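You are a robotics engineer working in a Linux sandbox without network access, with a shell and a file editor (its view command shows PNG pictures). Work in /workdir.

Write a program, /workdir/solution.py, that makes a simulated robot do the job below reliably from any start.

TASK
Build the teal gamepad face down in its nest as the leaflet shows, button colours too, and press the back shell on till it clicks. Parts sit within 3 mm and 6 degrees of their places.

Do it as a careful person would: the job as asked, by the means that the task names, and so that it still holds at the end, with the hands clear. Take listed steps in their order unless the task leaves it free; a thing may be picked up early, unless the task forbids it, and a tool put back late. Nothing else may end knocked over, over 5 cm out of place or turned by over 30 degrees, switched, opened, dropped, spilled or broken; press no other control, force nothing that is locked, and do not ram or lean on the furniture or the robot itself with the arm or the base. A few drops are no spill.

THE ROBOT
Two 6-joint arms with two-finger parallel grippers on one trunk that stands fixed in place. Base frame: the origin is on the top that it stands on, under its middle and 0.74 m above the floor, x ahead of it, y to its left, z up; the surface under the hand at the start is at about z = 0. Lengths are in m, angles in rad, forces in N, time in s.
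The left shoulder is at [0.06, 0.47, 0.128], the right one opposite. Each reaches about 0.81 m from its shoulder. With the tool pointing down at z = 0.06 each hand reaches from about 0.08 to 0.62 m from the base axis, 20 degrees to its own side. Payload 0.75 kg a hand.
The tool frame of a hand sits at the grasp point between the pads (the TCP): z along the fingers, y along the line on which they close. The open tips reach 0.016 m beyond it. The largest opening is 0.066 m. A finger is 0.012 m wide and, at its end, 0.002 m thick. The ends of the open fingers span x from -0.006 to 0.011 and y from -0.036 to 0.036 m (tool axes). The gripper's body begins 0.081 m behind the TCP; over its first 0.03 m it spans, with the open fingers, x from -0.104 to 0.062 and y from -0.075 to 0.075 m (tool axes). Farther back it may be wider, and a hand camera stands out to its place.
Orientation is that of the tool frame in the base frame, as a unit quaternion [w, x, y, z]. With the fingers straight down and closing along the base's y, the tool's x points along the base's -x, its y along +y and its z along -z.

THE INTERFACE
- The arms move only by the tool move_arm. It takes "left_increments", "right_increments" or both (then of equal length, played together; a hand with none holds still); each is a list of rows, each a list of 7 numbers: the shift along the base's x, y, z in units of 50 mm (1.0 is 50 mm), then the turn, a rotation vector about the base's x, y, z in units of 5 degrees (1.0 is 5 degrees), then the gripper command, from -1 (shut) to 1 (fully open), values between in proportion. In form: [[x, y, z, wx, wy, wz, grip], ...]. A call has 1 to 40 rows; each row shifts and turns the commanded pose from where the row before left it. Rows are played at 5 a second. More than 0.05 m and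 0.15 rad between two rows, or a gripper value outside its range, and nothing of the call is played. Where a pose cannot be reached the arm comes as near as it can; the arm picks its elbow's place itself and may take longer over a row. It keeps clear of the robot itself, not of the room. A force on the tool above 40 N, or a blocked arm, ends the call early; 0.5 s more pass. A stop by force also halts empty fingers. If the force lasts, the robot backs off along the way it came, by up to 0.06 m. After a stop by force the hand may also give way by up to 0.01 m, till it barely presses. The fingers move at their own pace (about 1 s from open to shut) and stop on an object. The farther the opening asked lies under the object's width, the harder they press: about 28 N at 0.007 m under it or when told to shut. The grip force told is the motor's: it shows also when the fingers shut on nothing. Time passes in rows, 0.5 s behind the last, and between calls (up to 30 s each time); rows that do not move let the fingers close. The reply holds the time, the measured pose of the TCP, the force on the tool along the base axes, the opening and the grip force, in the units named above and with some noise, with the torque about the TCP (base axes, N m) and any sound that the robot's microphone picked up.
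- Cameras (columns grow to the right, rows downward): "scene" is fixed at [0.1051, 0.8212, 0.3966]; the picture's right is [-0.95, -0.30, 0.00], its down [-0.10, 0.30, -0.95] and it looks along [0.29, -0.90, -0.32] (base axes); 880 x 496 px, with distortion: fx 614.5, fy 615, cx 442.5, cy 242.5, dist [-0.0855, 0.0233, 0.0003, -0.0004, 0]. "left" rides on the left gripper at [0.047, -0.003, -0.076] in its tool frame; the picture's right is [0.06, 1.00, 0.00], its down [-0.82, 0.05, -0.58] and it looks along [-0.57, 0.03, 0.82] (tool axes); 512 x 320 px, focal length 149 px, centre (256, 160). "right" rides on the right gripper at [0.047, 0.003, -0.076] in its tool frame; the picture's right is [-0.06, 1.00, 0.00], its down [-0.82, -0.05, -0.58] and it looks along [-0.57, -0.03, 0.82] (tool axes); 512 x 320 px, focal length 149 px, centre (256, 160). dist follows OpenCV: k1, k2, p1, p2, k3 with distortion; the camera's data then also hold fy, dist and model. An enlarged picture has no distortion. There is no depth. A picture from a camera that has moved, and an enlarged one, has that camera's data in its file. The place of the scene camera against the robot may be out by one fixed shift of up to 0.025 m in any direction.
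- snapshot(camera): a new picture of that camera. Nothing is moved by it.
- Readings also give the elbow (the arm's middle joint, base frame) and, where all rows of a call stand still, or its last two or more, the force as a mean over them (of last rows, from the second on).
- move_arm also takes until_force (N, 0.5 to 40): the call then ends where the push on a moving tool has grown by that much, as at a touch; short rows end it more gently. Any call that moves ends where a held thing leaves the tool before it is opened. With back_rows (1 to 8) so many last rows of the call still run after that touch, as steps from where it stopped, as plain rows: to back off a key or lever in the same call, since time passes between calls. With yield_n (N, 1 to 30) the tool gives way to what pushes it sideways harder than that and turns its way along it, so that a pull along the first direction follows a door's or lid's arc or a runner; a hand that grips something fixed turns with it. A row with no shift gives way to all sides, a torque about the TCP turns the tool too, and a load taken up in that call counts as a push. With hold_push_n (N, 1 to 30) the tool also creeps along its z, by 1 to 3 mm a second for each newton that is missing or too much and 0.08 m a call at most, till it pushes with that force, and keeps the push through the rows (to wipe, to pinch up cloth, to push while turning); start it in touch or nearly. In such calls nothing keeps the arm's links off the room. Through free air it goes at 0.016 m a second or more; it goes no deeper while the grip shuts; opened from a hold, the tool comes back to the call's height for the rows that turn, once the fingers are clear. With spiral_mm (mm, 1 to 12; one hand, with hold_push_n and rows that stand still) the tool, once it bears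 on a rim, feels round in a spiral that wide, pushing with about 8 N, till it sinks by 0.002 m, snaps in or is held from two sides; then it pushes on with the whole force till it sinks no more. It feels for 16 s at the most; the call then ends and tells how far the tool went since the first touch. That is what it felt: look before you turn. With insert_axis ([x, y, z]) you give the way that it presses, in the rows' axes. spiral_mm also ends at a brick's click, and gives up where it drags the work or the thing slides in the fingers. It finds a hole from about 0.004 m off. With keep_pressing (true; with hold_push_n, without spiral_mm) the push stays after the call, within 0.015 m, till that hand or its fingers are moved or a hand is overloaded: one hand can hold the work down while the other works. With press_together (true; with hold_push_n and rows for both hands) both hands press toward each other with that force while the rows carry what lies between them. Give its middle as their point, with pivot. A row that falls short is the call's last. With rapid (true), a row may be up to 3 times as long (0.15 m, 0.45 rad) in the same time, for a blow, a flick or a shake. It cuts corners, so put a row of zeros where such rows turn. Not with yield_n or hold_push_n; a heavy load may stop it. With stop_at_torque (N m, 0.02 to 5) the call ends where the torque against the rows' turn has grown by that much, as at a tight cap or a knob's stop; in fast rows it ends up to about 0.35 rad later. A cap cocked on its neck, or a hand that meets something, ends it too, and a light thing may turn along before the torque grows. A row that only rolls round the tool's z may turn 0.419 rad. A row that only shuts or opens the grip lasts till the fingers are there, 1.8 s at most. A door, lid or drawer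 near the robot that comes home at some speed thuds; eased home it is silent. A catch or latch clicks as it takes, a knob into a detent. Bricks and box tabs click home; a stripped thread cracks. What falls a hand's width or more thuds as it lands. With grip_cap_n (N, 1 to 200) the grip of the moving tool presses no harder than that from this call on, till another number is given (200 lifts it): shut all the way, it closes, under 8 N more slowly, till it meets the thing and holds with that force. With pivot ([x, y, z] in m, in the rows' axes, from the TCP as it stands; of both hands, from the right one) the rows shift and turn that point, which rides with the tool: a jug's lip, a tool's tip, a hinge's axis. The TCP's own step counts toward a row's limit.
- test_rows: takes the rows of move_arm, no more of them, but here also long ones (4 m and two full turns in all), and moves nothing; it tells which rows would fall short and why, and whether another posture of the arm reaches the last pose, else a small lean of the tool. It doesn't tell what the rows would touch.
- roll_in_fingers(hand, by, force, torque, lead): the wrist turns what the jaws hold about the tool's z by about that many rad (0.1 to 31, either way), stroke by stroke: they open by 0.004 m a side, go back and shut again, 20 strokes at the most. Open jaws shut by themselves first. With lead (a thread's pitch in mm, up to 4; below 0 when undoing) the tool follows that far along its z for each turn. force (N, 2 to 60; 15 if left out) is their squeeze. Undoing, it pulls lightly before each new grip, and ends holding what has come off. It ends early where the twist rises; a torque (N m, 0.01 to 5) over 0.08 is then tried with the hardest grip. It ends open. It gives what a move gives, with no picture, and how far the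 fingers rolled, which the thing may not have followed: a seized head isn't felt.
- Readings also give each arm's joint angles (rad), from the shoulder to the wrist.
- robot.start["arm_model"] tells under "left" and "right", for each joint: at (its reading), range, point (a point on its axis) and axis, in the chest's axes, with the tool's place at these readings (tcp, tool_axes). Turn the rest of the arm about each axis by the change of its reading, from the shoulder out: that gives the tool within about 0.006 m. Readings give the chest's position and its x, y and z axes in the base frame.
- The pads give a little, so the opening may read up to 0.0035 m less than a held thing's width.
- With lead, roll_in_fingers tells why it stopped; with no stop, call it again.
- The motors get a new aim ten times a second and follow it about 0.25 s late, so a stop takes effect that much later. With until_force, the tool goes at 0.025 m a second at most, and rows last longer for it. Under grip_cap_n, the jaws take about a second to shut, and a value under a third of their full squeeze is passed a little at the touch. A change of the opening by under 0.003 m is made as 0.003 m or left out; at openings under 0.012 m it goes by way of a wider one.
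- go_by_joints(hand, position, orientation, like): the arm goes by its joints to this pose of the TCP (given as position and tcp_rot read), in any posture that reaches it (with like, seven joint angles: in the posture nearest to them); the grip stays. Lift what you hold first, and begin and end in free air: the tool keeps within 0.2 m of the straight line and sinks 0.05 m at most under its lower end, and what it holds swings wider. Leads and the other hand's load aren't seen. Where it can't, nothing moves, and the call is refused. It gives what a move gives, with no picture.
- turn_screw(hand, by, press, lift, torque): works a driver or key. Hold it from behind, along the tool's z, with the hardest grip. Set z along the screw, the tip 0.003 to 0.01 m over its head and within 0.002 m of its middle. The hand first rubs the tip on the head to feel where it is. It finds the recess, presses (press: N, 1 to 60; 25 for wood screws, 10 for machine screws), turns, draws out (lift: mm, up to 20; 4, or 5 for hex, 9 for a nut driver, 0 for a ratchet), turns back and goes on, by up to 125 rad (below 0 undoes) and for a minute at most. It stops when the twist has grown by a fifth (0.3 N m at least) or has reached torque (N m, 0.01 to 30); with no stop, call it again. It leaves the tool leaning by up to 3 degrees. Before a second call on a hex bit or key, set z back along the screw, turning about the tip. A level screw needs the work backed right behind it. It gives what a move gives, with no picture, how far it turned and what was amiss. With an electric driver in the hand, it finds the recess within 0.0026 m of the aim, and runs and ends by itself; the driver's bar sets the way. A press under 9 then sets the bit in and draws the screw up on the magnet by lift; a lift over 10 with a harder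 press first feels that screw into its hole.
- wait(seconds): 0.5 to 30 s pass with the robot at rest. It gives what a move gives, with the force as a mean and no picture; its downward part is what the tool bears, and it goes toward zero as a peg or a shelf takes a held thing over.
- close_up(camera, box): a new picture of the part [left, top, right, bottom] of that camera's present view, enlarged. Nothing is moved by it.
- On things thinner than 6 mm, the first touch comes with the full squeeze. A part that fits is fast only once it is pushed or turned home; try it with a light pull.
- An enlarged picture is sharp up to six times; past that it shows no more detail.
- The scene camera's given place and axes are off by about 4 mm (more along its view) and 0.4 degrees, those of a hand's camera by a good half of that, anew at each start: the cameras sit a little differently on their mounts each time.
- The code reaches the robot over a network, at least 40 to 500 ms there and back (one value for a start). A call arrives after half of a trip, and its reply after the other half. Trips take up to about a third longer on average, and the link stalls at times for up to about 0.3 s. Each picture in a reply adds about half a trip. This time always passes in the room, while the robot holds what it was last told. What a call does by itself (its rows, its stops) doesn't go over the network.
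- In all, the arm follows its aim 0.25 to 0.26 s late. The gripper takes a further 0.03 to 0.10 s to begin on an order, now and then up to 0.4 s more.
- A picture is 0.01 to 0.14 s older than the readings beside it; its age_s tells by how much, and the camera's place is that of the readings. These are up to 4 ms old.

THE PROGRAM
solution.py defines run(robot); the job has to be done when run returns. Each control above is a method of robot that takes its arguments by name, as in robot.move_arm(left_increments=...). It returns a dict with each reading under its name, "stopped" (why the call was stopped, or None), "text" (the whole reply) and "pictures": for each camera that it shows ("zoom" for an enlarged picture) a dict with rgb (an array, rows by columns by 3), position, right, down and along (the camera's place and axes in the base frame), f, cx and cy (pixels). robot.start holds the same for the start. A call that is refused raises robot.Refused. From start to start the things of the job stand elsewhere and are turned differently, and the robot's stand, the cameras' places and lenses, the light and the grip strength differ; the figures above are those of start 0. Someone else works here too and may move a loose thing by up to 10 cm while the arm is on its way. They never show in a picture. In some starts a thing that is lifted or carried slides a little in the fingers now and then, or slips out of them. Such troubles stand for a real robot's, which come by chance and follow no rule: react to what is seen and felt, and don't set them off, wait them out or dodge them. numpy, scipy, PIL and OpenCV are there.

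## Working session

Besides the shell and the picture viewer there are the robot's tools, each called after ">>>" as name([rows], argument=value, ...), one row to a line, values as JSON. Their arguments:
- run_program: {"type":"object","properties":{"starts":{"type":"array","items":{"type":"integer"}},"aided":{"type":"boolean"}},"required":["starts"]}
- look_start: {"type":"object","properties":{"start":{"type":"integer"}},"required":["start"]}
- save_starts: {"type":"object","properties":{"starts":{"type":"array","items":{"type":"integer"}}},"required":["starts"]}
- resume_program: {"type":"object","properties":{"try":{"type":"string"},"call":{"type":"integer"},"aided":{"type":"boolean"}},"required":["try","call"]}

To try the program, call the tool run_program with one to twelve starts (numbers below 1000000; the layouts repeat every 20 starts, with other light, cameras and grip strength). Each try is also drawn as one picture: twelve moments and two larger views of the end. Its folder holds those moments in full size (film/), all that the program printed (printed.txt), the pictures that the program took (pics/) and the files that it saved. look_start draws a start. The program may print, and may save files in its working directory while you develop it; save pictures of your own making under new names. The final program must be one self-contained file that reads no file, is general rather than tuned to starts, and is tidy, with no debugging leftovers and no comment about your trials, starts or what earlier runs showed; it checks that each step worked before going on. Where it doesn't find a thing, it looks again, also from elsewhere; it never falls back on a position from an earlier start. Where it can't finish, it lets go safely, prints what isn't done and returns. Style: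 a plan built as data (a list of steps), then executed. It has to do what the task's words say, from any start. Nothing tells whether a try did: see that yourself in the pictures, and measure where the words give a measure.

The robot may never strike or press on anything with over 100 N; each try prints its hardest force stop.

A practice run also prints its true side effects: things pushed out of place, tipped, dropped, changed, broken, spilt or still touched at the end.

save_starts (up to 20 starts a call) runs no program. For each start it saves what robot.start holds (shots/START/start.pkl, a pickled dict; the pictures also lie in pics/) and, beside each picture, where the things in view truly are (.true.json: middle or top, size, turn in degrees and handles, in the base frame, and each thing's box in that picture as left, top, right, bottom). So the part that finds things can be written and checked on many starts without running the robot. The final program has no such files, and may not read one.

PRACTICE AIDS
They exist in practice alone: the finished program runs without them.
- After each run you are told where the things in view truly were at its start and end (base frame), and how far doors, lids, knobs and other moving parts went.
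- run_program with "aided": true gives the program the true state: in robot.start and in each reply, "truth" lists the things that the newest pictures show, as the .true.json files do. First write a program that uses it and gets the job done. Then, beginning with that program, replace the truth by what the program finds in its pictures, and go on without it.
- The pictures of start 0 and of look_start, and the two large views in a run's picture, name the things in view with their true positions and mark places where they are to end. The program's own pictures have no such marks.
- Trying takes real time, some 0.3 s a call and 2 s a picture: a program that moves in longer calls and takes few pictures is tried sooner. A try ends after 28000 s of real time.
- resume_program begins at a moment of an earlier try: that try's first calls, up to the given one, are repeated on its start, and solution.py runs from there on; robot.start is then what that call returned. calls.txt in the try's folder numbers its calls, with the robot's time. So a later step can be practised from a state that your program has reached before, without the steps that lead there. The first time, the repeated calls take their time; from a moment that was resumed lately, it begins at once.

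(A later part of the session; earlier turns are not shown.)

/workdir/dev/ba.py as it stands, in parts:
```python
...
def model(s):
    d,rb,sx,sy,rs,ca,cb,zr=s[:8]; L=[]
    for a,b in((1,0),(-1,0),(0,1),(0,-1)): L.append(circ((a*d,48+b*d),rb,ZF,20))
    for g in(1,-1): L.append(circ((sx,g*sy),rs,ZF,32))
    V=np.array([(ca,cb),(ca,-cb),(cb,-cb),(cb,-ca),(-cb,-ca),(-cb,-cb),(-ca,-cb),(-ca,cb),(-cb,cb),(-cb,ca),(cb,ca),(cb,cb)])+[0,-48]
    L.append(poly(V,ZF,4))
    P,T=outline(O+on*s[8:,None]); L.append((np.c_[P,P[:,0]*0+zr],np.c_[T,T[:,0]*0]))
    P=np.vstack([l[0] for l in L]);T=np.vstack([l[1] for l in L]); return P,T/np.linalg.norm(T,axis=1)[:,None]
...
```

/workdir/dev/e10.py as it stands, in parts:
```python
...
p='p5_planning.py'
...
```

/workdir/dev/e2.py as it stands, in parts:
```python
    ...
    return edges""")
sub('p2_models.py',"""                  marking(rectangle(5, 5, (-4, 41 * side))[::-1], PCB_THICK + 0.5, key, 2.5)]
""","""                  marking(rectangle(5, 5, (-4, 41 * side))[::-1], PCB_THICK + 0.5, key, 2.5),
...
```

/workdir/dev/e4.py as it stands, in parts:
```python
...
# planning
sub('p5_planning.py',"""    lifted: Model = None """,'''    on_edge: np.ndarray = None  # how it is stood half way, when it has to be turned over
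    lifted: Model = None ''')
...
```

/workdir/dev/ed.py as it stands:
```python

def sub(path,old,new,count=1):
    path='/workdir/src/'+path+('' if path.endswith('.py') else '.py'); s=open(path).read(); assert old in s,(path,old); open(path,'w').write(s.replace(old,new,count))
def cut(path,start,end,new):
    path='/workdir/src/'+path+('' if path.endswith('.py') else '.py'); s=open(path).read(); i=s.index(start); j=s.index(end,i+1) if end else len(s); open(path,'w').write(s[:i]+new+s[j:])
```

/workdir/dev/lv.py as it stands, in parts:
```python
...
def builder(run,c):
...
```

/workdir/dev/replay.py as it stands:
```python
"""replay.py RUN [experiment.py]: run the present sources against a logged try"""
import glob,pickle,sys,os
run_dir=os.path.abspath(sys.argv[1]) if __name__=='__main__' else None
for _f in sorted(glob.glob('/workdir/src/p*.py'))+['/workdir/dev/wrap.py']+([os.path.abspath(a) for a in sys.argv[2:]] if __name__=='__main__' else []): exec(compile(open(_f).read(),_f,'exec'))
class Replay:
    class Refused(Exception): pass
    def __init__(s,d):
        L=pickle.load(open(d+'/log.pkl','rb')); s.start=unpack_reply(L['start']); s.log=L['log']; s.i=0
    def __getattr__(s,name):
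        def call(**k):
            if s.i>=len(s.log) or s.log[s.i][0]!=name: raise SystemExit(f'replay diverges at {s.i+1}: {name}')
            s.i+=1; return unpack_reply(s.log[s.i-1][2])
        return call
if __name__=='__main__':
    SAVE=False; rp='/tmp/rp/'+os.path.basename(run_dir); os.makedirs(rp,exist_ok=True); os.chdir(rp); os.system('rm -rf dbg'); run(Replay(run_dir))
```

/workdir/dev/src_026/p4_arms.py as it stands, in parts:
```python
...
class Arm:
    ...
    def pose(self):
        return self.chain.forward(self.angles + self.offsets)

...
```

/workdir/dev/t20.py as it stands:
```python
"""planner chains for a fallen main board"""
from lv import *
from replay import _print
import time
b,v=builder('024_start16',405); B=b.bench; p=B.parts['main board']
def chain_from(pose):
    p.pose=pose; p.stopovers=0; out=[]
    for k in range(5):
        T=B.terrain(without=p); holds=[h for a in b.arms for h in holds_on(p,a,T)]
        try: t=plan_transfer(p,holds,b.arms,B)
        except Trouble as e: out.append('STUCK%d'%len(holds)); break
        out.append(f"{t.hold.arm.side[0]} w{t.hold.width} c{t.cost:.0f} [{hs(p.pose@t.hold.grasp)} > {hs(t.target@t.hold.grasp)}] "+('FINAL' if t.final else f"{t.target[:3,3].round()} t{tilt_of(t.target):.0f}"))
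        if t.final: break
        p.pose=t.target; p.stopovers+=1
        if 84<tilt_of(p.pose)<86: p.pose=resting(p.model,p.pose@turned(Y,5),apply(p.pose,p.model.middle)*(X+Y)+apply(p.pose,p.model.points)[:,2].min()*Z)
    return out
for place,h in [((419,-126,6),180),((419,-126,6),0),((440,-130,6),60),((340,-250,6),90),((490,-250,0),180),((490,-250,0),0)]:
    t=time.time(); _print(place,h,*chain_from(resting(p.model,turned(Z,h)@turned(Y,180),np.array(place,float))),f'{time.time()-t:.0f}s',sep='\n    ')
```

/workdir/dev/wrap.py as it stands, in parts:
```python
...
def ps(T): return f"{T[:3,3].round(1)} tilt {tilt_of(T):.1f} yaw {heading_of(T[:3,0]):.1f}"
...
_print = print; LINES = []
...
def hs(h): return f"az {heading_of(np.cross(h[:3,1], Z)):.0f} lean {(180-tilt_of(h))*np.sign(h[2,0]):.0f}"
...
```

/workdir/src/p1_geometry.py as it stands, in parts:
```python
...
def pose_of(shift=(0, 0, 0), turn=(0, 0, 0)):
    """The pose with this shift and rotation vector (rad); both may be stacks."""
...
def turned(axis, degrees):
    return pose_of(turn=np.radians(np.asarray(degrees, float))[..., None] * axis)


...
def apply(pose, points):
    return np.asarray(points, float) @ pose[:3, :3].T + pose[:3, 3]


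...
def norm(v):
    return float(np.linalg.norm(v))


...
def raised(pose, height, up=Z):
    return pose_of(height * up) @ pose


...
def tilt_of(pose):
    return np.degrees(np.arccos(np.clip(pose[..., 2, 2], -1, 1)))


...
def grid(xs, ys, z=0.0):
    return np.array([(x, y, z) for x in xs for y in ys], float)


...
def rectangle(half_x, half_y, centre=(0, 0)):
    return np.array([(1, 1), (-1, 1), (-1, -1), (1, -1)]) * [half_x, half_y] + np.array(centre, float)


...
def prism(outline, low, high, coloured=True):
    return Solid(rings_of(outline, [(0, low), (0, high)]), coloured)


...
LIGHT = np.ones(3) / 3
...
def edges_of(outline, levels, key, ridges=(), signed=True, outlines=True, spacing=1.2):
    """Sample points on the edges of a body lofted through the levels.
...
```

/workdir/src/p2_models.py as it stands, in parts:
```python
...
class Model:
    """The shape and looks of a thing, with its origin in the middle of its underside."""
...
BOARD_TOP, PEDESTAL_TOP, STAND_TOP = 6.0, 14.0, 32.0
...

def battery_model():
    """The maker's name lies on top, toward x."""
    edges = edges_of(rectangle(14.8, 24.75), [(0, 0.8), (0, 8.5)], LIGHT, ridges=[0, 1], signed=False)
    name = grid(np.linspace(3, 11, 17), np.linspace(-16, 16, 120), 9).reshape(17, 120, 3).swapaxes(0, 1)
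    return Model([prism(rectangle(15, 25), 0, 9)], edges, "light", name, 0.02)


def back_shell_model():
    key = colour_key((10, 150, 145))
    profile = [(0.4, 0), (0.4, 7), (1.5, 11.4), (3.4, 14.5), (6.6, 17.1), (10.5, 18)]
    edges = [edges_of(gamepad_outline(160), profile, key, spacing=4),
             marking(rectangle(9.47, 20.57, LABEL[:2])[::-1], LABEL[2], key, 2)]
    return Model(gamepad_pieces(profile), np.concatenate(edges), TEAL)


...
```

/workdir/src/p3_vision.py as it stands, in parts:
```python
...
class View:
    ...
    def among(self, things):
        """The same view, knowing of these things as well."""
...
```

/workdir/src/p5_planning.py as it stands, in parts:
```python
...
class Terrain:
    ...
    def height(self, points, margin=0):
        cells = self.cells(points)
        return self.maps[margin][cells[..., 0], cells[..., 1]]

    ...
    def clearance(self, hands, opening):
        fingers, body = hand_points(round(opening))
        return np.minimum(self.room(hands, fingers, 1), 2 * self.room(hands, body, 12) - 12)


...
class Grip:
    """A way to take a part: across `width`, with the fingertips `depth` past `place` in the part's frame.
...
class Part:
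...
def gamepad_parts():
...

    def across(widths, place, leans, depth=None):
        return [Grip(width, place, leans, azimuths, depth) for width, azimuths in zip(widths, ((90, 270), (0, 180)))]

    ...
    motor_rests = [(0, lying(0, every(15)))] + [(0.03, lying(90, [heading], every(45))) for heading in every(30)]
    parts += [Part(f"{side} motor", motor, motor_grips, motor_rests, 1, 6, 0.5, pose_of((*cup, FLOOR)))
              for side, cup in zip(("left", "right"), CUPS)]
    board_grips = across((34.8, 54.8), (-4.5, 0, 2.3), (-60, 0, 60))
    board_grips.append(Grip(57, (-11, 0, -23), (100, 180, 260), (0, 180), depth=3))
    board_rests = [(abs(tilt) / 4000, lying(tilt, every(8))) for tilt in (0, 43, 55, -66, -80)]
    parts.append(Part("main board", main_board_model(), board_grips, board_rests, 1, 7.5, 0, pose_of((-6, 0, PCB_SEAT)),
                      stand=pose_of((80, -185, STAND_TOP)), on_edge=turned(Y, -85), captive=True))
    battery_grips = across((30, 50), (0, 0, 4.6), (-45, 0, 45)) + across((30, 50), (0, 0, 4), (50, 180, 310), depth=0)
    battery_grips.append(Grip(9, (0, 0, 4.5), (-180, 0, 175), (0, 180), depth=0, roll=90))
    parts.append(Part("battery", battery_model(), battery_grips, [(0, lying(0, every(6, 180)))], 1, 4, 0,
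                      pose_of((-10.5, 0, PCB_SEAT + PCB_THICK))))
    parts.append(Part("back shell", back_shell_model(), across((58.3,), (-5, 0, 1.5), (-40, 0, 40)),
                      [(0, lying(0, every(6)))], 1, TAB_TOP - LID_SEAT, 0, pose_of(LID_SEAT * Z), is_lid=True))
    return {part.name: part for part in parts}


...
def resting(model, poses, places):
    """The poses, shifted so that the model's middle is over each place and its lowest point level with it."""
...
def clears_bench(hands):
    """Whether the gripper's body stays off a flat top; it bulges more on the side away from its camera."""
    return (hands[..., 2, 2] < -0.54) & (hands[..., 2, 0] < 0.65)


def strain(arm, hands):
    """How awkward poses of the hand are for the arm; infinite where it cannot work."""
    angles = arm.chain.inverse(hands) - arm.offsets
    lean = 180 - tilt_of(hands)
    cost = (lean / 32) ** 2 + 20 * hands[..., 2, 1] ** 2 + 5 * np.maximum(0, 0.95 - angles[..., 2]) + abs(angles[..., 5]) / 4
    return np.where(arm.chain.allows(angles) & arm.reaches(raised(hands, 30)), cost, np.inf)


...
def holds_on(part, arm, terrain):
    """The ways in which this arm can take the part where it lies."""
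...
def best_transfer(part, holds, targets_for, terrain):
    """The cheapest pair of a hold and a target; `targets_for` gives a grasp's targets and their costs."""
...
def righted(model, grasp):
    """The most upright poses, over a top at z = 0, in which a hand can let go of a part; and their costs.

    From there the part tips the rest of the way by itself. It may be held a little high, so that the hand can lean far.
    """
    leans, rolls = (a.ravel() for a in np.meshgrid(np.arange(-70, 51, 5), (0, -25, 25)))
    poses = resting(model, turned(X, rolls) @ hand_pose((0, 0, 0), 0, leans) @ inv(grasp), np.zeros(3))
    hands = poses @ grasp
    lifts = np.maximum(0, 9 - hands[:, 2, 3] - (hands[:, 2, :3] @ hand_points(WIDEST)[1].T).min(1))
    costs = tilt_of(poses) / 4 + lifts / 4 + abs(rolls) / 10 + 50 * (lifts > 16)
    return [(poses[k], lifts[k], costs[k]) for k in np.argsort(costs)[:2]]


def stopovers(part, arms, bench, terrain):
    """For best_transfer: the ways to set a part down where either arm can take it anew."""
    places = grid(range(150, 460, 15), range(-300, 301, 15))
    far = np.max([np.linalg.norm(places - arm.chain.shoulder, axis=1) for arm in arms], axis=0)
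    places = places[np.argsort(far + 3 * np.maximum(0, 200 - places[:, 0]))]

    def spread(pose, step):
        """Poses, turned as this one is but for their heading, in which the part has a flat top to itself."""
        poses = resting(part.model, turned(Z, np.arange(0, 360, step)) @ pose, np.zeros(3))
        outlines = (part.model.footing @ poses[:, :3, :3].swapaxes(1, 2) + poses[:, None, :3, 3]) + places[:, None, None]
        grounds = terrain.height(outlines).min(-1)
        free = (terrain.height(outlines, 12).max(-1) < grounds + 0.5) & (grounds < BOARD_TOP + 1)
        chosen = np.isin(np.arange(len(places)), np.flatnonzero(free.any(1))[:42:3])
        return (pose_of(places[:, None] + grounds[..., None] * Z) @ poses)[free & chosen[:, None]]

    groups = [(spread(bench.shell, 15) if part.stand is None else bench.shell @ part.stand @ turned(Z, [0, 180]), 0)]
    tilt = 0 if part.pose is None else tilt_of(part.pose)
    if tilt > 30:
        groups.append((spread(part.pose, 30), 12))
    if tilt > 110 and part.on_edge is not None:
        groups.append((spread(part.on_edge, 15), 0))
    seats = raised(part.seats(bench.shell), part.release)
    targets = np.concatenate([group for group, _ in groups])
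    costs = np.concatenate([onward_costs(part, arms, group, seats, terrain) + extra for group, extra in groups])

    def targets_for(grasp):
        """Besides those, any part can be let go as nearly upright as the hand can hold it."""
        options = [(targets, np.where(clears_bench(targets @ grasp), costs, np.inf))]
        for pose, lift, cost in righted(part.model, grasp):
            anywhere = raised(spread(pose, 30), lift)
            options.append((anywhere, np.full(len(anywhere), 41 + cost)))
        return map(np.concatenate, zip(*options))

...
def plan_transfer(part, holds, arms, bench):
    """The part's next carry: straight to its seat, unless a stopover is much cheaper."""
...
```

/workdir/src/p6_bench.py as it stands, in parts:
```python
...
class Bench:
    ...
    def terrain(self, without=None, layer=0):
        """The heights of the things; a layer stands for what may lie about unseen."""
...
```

```bash
cd /workdir/dev; cat > e_tmp.py <<'E'
from ed import *
cut('p2_models','def battery_model','def back_shell_model','''def battery_model():
    """Only its broad faces look light; the sides mirror the bench. The maker's name lies on top, toward x."""
    outline = rectangle(14.8, 24.75)
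    edges = edges_of(outline, [(0, 0.8), (0, 8.5)], LIGHT, ridges=[0, 1], signed=False)
    solids = [prism(rectangle(15, 25), 0.8, 8.2, False), prism(outline, 8.2, 9), prism(outline, 0, 0.8)]
    name = grid(np.linspace(3, 11, 17), np.linspace(-16, 16, 120), 9).reshape(17, 120, 3).swapaxes(0, 1)
    return Model(solids, edges, "light", name, 0.02)


''')
E
python3 e_tmp.py; cat > t26.py <<'E'
"""first transfers for flipped parts"""
from lv import *
from replay import _print
import time
def first(b,p,pose):
    B=b.bench; p.pose=pose; p.stopovers=0; t0=time.process_time()
    T=B.terrain(without=p); holds=[h for a in b.arms for h in holds_on(p,a,T)]
    try: t=plan_transfer(p,holds,b.arms,B)
    except Trouble as e: return 'STUCK%d'%len(holds)
    low=apply(t.target,p.model.points)[:,2].min()
    return f"{t.hold.arm.side[0]} w{t.hold.width} c{t.cost:.0f} [{hs(p.pose@t.hold.grasp)} > {hs(t.target@t.hold.grasp)}] "+('FINAL' if t.final else f"{t.target[:3,3].round()} t{tilt_of(t.target):.0f} low {low:.0f}")+f" {time.process_time()-t0:.0f}s"
b,v=builder('026_start216',323); p=b.bench.parts['left pad']
for place in [(351,11,6),(260,30,6),(440,-200,6),(250,-250,6)]: _print('pad',place,first(b,p,resting(p.model,turned(Y,180),np.array(place,float))))
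b,v=builder('026_start216',550); p=b.bench.parts['battery']
for place,h,t in [((350,-230,6),0,180),((350,-230,6),70,180),((450,-120,6),30,180),((350,-250,6),20,90),((352,-201,6),16,60),((352,-201,6),16,40),((352,-201,6),16,77)]:
    _print('bat',place,h,t,first(b,p,resting(p.model,turned(Z,h)@turned(Y,t),np.array(place,float))))
_print('bat short edge',first(b,p,resting(p.model,turned(X,90),np.array((300,-260,6.)))))
p.pose=None; p=b.bench.parts['green button']; p.seated=False
_print('button',first(b,p,resting(p.model,turned(X,180),np.array((300,-260,6.)))))
E
python3 t26.py
```

```text
pad (351, 11, 6) l w35 c75 [az 45 lean 35 > az -120 lean -55] [301.  16.  23.] t90 low 6 16s
pad (260, 30, 6) l w35 c75 [az 60 lean 40 > az -120 lean -55] [316.  31.  23.] t85 low 6 55s
pad (440, -200, 6) r w35 c76 [az 75 lean 40 > az 150 lean -55] [196.  59.  17.] t85 low 0 9s
pad (250, -250, 6) r w35 c75 [az 105 lean 40 > az 150 lean -55] [196.  59.  17.] t85 low 0 41s
bat (350, -230, 6) 0 180 r w50 c70 [az 0 lean 40 > az 120 lean -55] [182. -19.  15.] t85 low 0 6s
bat (350, -230, 6) 70 180 r w30 c70 [az -20 lean 35 > az 90 lean -65] [240. -34.  32.] t80 low 8 6s
bat (450, -120, 6) 30 180 r w50 c72 [az -150 lean 25 > az 120 lean -55] [182. -19.  16.] t100 low 0 4s
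bat (350, -250, 6) 20 90 r w50 c28 [az 20 lean 40 > az 1 lean -50] FINAL 7s
bat (352, -201, 6) 16 60 r w9 c35 [az 106 lean 30 > az -104 lean 30] [304.  29.  19.] t60 low 6 2s
bat (352, -201, 6) 16 40 r w30 c12 [az 106 lean 40 > az 91 lean -0] FINAL 3s
bat (352, -201, 6) 16 77 r w9 c25 [az 106 lean 16 > az 16 lean 16] [179.  19.  14.] t77 low 0 4s
bat short edge r w30 c8 [az 90 lean -55 > az 166 lean 35] [315.  30.   6.] t0 low 6 9s
button r w11 c71 [az 105 lean 40 > az 120 lean -50] [183. -21.   7.] t90 low 0 52s
```

```bash
cd /workdir/dev; cat > e_tmp.py <<'E'
from ed import *
sub('p5_planning','''across((30, 50), (0, 0, 4.6), (-45, 0, 45)) + across((30, 50), (0, 0, 4), (50, 180, 310), depth=0)''','''across((30, 50), (0, 0, 4.6), (-180, 0, 175))''')
sub('p5_planning','''    def across(widths, place, leans, depth=None):
        return [Grip(width, place, leans, azimuths, depth) for''','''    def across(widths, place, leans):
        return [Grip(width, place, leans, azimuths) for''')
sub('p5_planning','''    costs = tilt_of(poses) / 4 + lifts / 4 + abs(rolls) / 10 + 50 * (lifts > 16)
    return [(poses[k], lifts[k], costs[k]) for k in np.argsort(costs)[:2]]
''','''    costs = np.maximum(tilt_of(poses) / 8, tilt_of(poses) - 63) + lifts / 4 + abs(rolls) / 10 + 50 * (lifts > 22)
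    return [(poses[k], lifts[k], costs[k]) for k in np.argsort(costs)[:3]]
''')
cut('p5_planning','def stopovers(part','    tilt = 0 if','''def stopovers(part, arms, bench, terrain):
    """For best_transfer: the ways to set a part down where either arm can take it anew."""
    places = grid(range(150, 460, 15), range(-300, 301, 15))
    far = np.max([np.linalg.norm(places - arm.chain.shoulder, axis=1) for arm in arms], axis=0)
    places = places[np.argsort(far + 3 * np.maximum(0, 200 - places[:, 0]))]

    def fitting(pose, step, among):
        """For each place and heading: the part resting there in this attitude, and whether it has a flat top to itself."""
        poses = resting(part.model, turned(Z, np.arange(0, 360, step)) @ pose, np.zeros(3))
        outlines = (part.model.footing @ poses[:, :3, :3].swapaxes(1, 2) + poses[:, None, :3, 3]) + among[:, None, None]
        grounds = terrain.height(outlines).min(-1)
        free = (terrain.height(outlines, 12).max(-1) < grounds + 0.5) & (grounds < BOARD_TOP + 1)
        return pose_of(among[:, None] + grounds[..., None] * Z) @ poses, free

    def spread(pose, step, among=places):
        poses, free = fitting(pose, step, among)
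        chosen = np.flatnonzero(free.any(1))[:42:3]
        return poses[chosen][free[chosen]]

    roomy = places[fitting(bench.shell, 15, places)[1].any(1)][:42]
    groups = [(spread(bench.shell, 15) if part.stand is None else bench.shell @ part.stand @ turned(Z, [0, 180]), 0)]
''')
sub('p5_planning','raised(spread(pose, 30), lift)','raised(spread(pose, 30, roomy), lift)')
E
python3 e_tmp.py; python3 t26.py; python3 t20.py
```

```text
pad (351, 11, 6) l w35 c72 [az 45 lean 35 > az -120 lean -70] [301.  16.  44.] t75 low 27 2s
pad (260, 30, 6) l w35 c70 [az 60 lean 40 > az -120 lean -65] [301.  16.  36.] t75 low 19 6s
pad (440, -200, 6) r w35 c77 [az 75 lean 35 > az 180 lean -70] [166.  -0.  38.] t75 low 21 2s
pad (250, -250, 6) r w35 c73 [az 120 lean -55 > az -30 lean 50] [301.  14.  41.] t75 low 24 5s
bat (350, -230, 6) 0 180 r w30 c66 [az 90 lean -55 > az -90 lean 50] [240. -49.  40.] t75 low 16 1s
bat (350, -230, 6) 70 180 r w30 c66 [az -20 lean 40 > az 90 lean -70] [195. -19.  38.] t70 low 15 1s
bat (450, -120, 6) 30 180 r w30 c73 [az 120 lean 30 > az 90 lean -70] [240.  -4.  43.] t80 low 18 1s
bat (350, -250, 6) 20 90 r w50 c22 [az 20 lean 40 > az 1 lean -50] FINAL 1s
bat (352, -201, 6) 16 60 r w9 c35 [az 106 lean 30 > az -104 lean 30] [304.  29.  19.] t60 low 6 1s
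bat (352, -201, 6) 16 40 r w30 c12 [az 106 lean 40 > az 91 lean -0] FINAL 1s
bat (352, -201, 6) 16 77 r w9 c25 [az 106 lean 16 > az 16 lean 16] [179.  19.  14.] t77 low 0 1s
bat short edge r w30 c8 [az 90 lean -55 > az 166 lean 35] [315.  30.   6.] t0 low 6 1s
button r w11 c68 [az 105 lean 40 > az 120 lean -65] [243. -35.  33.] t75 low 28 6s
(419, -126, 6)
    180
    r w57 c29 [az 0 lean -0 > az 90 lean -0] [285.  30.  12.] t180
    l w57 c28 [az 90 lean 40 > az -120 lean -55] [310.  37.  30.] t85
    r w54.8 c24 [az 60 lean -20 > az 180 lean -20] [190.  15.  24.] t80
    r w54.8 c6 [az 180 lean -55 > az 1 lean 25] FINAL
    4s
(419, -126, 6)
    0
    r w57 c29 [az -180 lean -0 > az 90 lean -0] [285.  30.  12.] t180
    l w57 c28 [az 90 lean 40 > az -120 lean -55] [310.  37.  30.] t85
    r w54.8 c24 [az 60 lean -20 > az 180 lean -20] [190.  15.  24.] t80
    r w54.8 c6 [az 180 lean -55 > az 1 lean 25] FINAL
    4s
(440, -130, 6)
    60
    r w57 c29 [az 60 lean -0 > az -90 lean -0] [285.  30.  12.] t180
    l w57 c28 [az 90 lean 40 > az -120 lean -55] [310.  37.  30.] t85
    r w54.8 c24 [az 60 lean -20 > az 180 lean -20] [190.  15.  24.] t80
    r w54.8 c6 [az 180 lean -55 > az 1 lean 25] FINAL
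    3s
(340, -250, 6)
    90
    r w57 c27 [az 90 lean -55 > az -135 lean 40] [262. -68.  30.] t85
    r w54.8 c9 [az 45 lean 30 > az 1 lean -50] [ 439. -280.   32.] t0
    r w34.8 c1 [az -89 lean -0 > az 91 lean -0] FINAL
    2s
(490, -250, 0)
    180
    r w57 c29 [az -0 lean -10 > az 90 lean -10] [285.  30.  12.] t180
    l w57 c28 [az 90 lean 40 > az -120 lean -55] [310.  37.  30.] t85
    r w54.8 c24 [az 60 lean -20 > az 180 lean -20] [190.  15.  24.] t80
    r w54.8 c6 [az 180 lean -55 > az 1 lean 25] FINAL
    3s
(490, -250, 0)
    0
    r w57 c28 [az 0 lean -55 > az -135 lean 40] [262. -68.  30.] t85
    r w54.8 c9 [az 45 lean 30 > az 1 lean -50] [ 439. -280.   32.] t0
    r w34.8 c1 [az -89 lean -0 > az 91 lean -0] FINAL
    2s
```

```bash
cd /workdir/dev; cat > t27.py <<'E'
from lv import *
from replay import _print
b,v=builder('026_start216',550); B=b.bench; p=B.parts['battery']
p.pose=resting(p.model,turned(Z,20)@turned(Y,90),np.array((350,-250,6.))); T=B.terrain(without=p)
holds=sorted([h for a in b.arms for h in holds_on(p,a,T)],key=lambda h:h.cost); tf=stopovers(p,b.arms,B,T)
for h in [h for h in holds if h.width==50 and clears_bench(h.grasp)][:8]:
    t=best_transfer(p,[h],tf,T); _print(h.arm.side,f'{h.cost:.1f}',hs(p.pose@h.grasp),'rel',hs(h.grasp),f'{t.cost:.1f}',ps(t.target) if t.hold else None)
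    tg,c=tf(h.grasp); k=tilt_of(tg)<1; s=strain(h.arm,tg[k]@h.grasp); cl=T.clearance(tg[k]@h.grasp,55); _print('    ',k.sum(),np.isfinite(s).sum(),np.sort(s+c[k])[:3],np.bincount(np.clip(cl[np.isfinite(s)],-1,12)+1))
E
python3 t27.py
```

```text
right 5.2 az 20 lean 40 rel az 0 lean -50 inf None
     214 60 [3.63 3.65 3.65] [58  0  0  1  0  1]
right 5.3 az 20 lean 35 rel az 0 lean -55 inf None
     214 57 [4.22 4.22 4.24] [57]
```

```bash
cd /workdir; wc -l src/*; ls dev runs | head -120; cat dev/build.sh dev/res.sh
```

```text
   198 src/p1_geometry.py
   223 src/p2_models.py
   363 src/p3_vision.py
   263 src/p4_arms.py
   443 src/p5_planning.py
   227 src/p6_bench.py
   517 src/p7_job.py
  2234 total
dev:
a1.py
a2.py
a3.py
a4.py
an1.py
an2.py
an3.py
ba.pkl
ba.py
base0.py
build.sh
dr.py
dsh.py
dv.py
dvm.py
e1.py
e10.py
e2.py
e3.py
e4.py
e5.py
e6.py
e7.py
e8.py
e9.py
e_tmp.py
ed.py
exp_hand.py
ins.py
j1.py
j10.py
j2.py
j3.py
j4.py
j5.py
j6.py
j7.py
j8.py
j9.py
kin.py
lv.py
mf.py
mf1.py
mf2.py
mf3.py
near.py
old_p6.py
pf.py
q.py
q1.py
rect.py
replay.py
res.sh
seg.sh
show.py
src_015
src_018
src_019
src_021
src_024
src_026
st.py
t1.py
t10.py
t11.py
t12.py
t13.py
t14.py
t15.py
t16.py
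t17.py
t18.py
t19.py
t2.py
t20.py
t21.py
t22.py
t23.py
t24.py
t25.py
t26.py
t27.py
t3.py
t4.py
t5.py
t6.py
t7.py
t8.py
t9.py
wrap.py
x1.py
x2.py
x3.py
x4.py
x5.py
x_drop.py
x_stress.py

runs:
002_start0
003_start6
004_start6
005_start6
006_start6
007_start6
008_start0
009_start0
010_start6
011_start6
012_start6
013_start13
014_start0
014_start1
014_start7
015_start3
015_start8
016_start8
017_start8
018_start20
#!/bin/bash
# build.sh [experiment.py]  -> dev solution ; build.sh final -> clean solution
cd /workdir
if [ "$1" = final ]; then cat src/p*.py > solution.py; else cat src/p*.py dev/wrap.py $1 > solution.py; fi
python3 -m py_compile solution.py && rm -rf __pycache__
#!/bin/bash
# res.sh RUN CALL 'first step name' [n steps] : build a solution that resumes a logged try
cat > /tmp/x_res.py <<P

def experiment(robot):
    RUN, CALL, FIRST, N = "$1", $2, "$3", ${4:-99}
    L = pickle.load(open(f'/workdir/runs/{RUN}/log.pkl', 'rb')); K = pickle.load(open(f'/workdir/runs/{RUN}/looks.pkl', 'rb'))
    robot.start = unpack_reply(L['start']); b = Builder(robot); B = b.bench
    for arm in b.arms:
        tool = arm.chain.forward(arm.aim) @ inv(TIP)
        for name, kw, reply in L['log'][:CALL]:
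            rows = kw.get(f'{arm.side}_increments', [])
            for r in rows: tool = moved(tool, np.r_[np.array(r[:3])*50, np.radians(np.array(r[3:6])*5)]); arm.grip = (r[6]+1)/2*WIDEST
            if name == 'move_arm':
                arm.read(reply)
                if rows and reply['stopped']: tool = arm.chain.forward(arm.angles-DROOP) @ inv(TIP)
        arm.aim = arm.solve(tool @ TIP); arm.clicked = False
        k = [k for k in K if k['arm'] == arm.side and k['call'] <= CALL][-1]
        arm.offsets, arm.mount, arm.balance = k['offsets'], k['mount'], k['balance']
    k = [k for k in K if k['call'] <= CALL][-1]; B.shell, B.leaflet = k['shell'], k['leaflet']
    first = [i for i, s in enumerate(PLAN) if s[-1] == FIRST][0]
    for n, (pose, score, seated, seat) in k['parts'].items():
        p = B.parts[n]; p.pose, p.score, p.seat, p.last_place = pose, score, seat, B.shell[:3, 3]
        p.seated = n in [s[-1] for s in PLAN[:first]]
    for step in PLAN[first:first+N]:
        if not b.attempt(*step): print('Not done', step); break
    b.attempt('stand_clear')
P
/workdir/dev/build.sh /tmp/x_res.py
```

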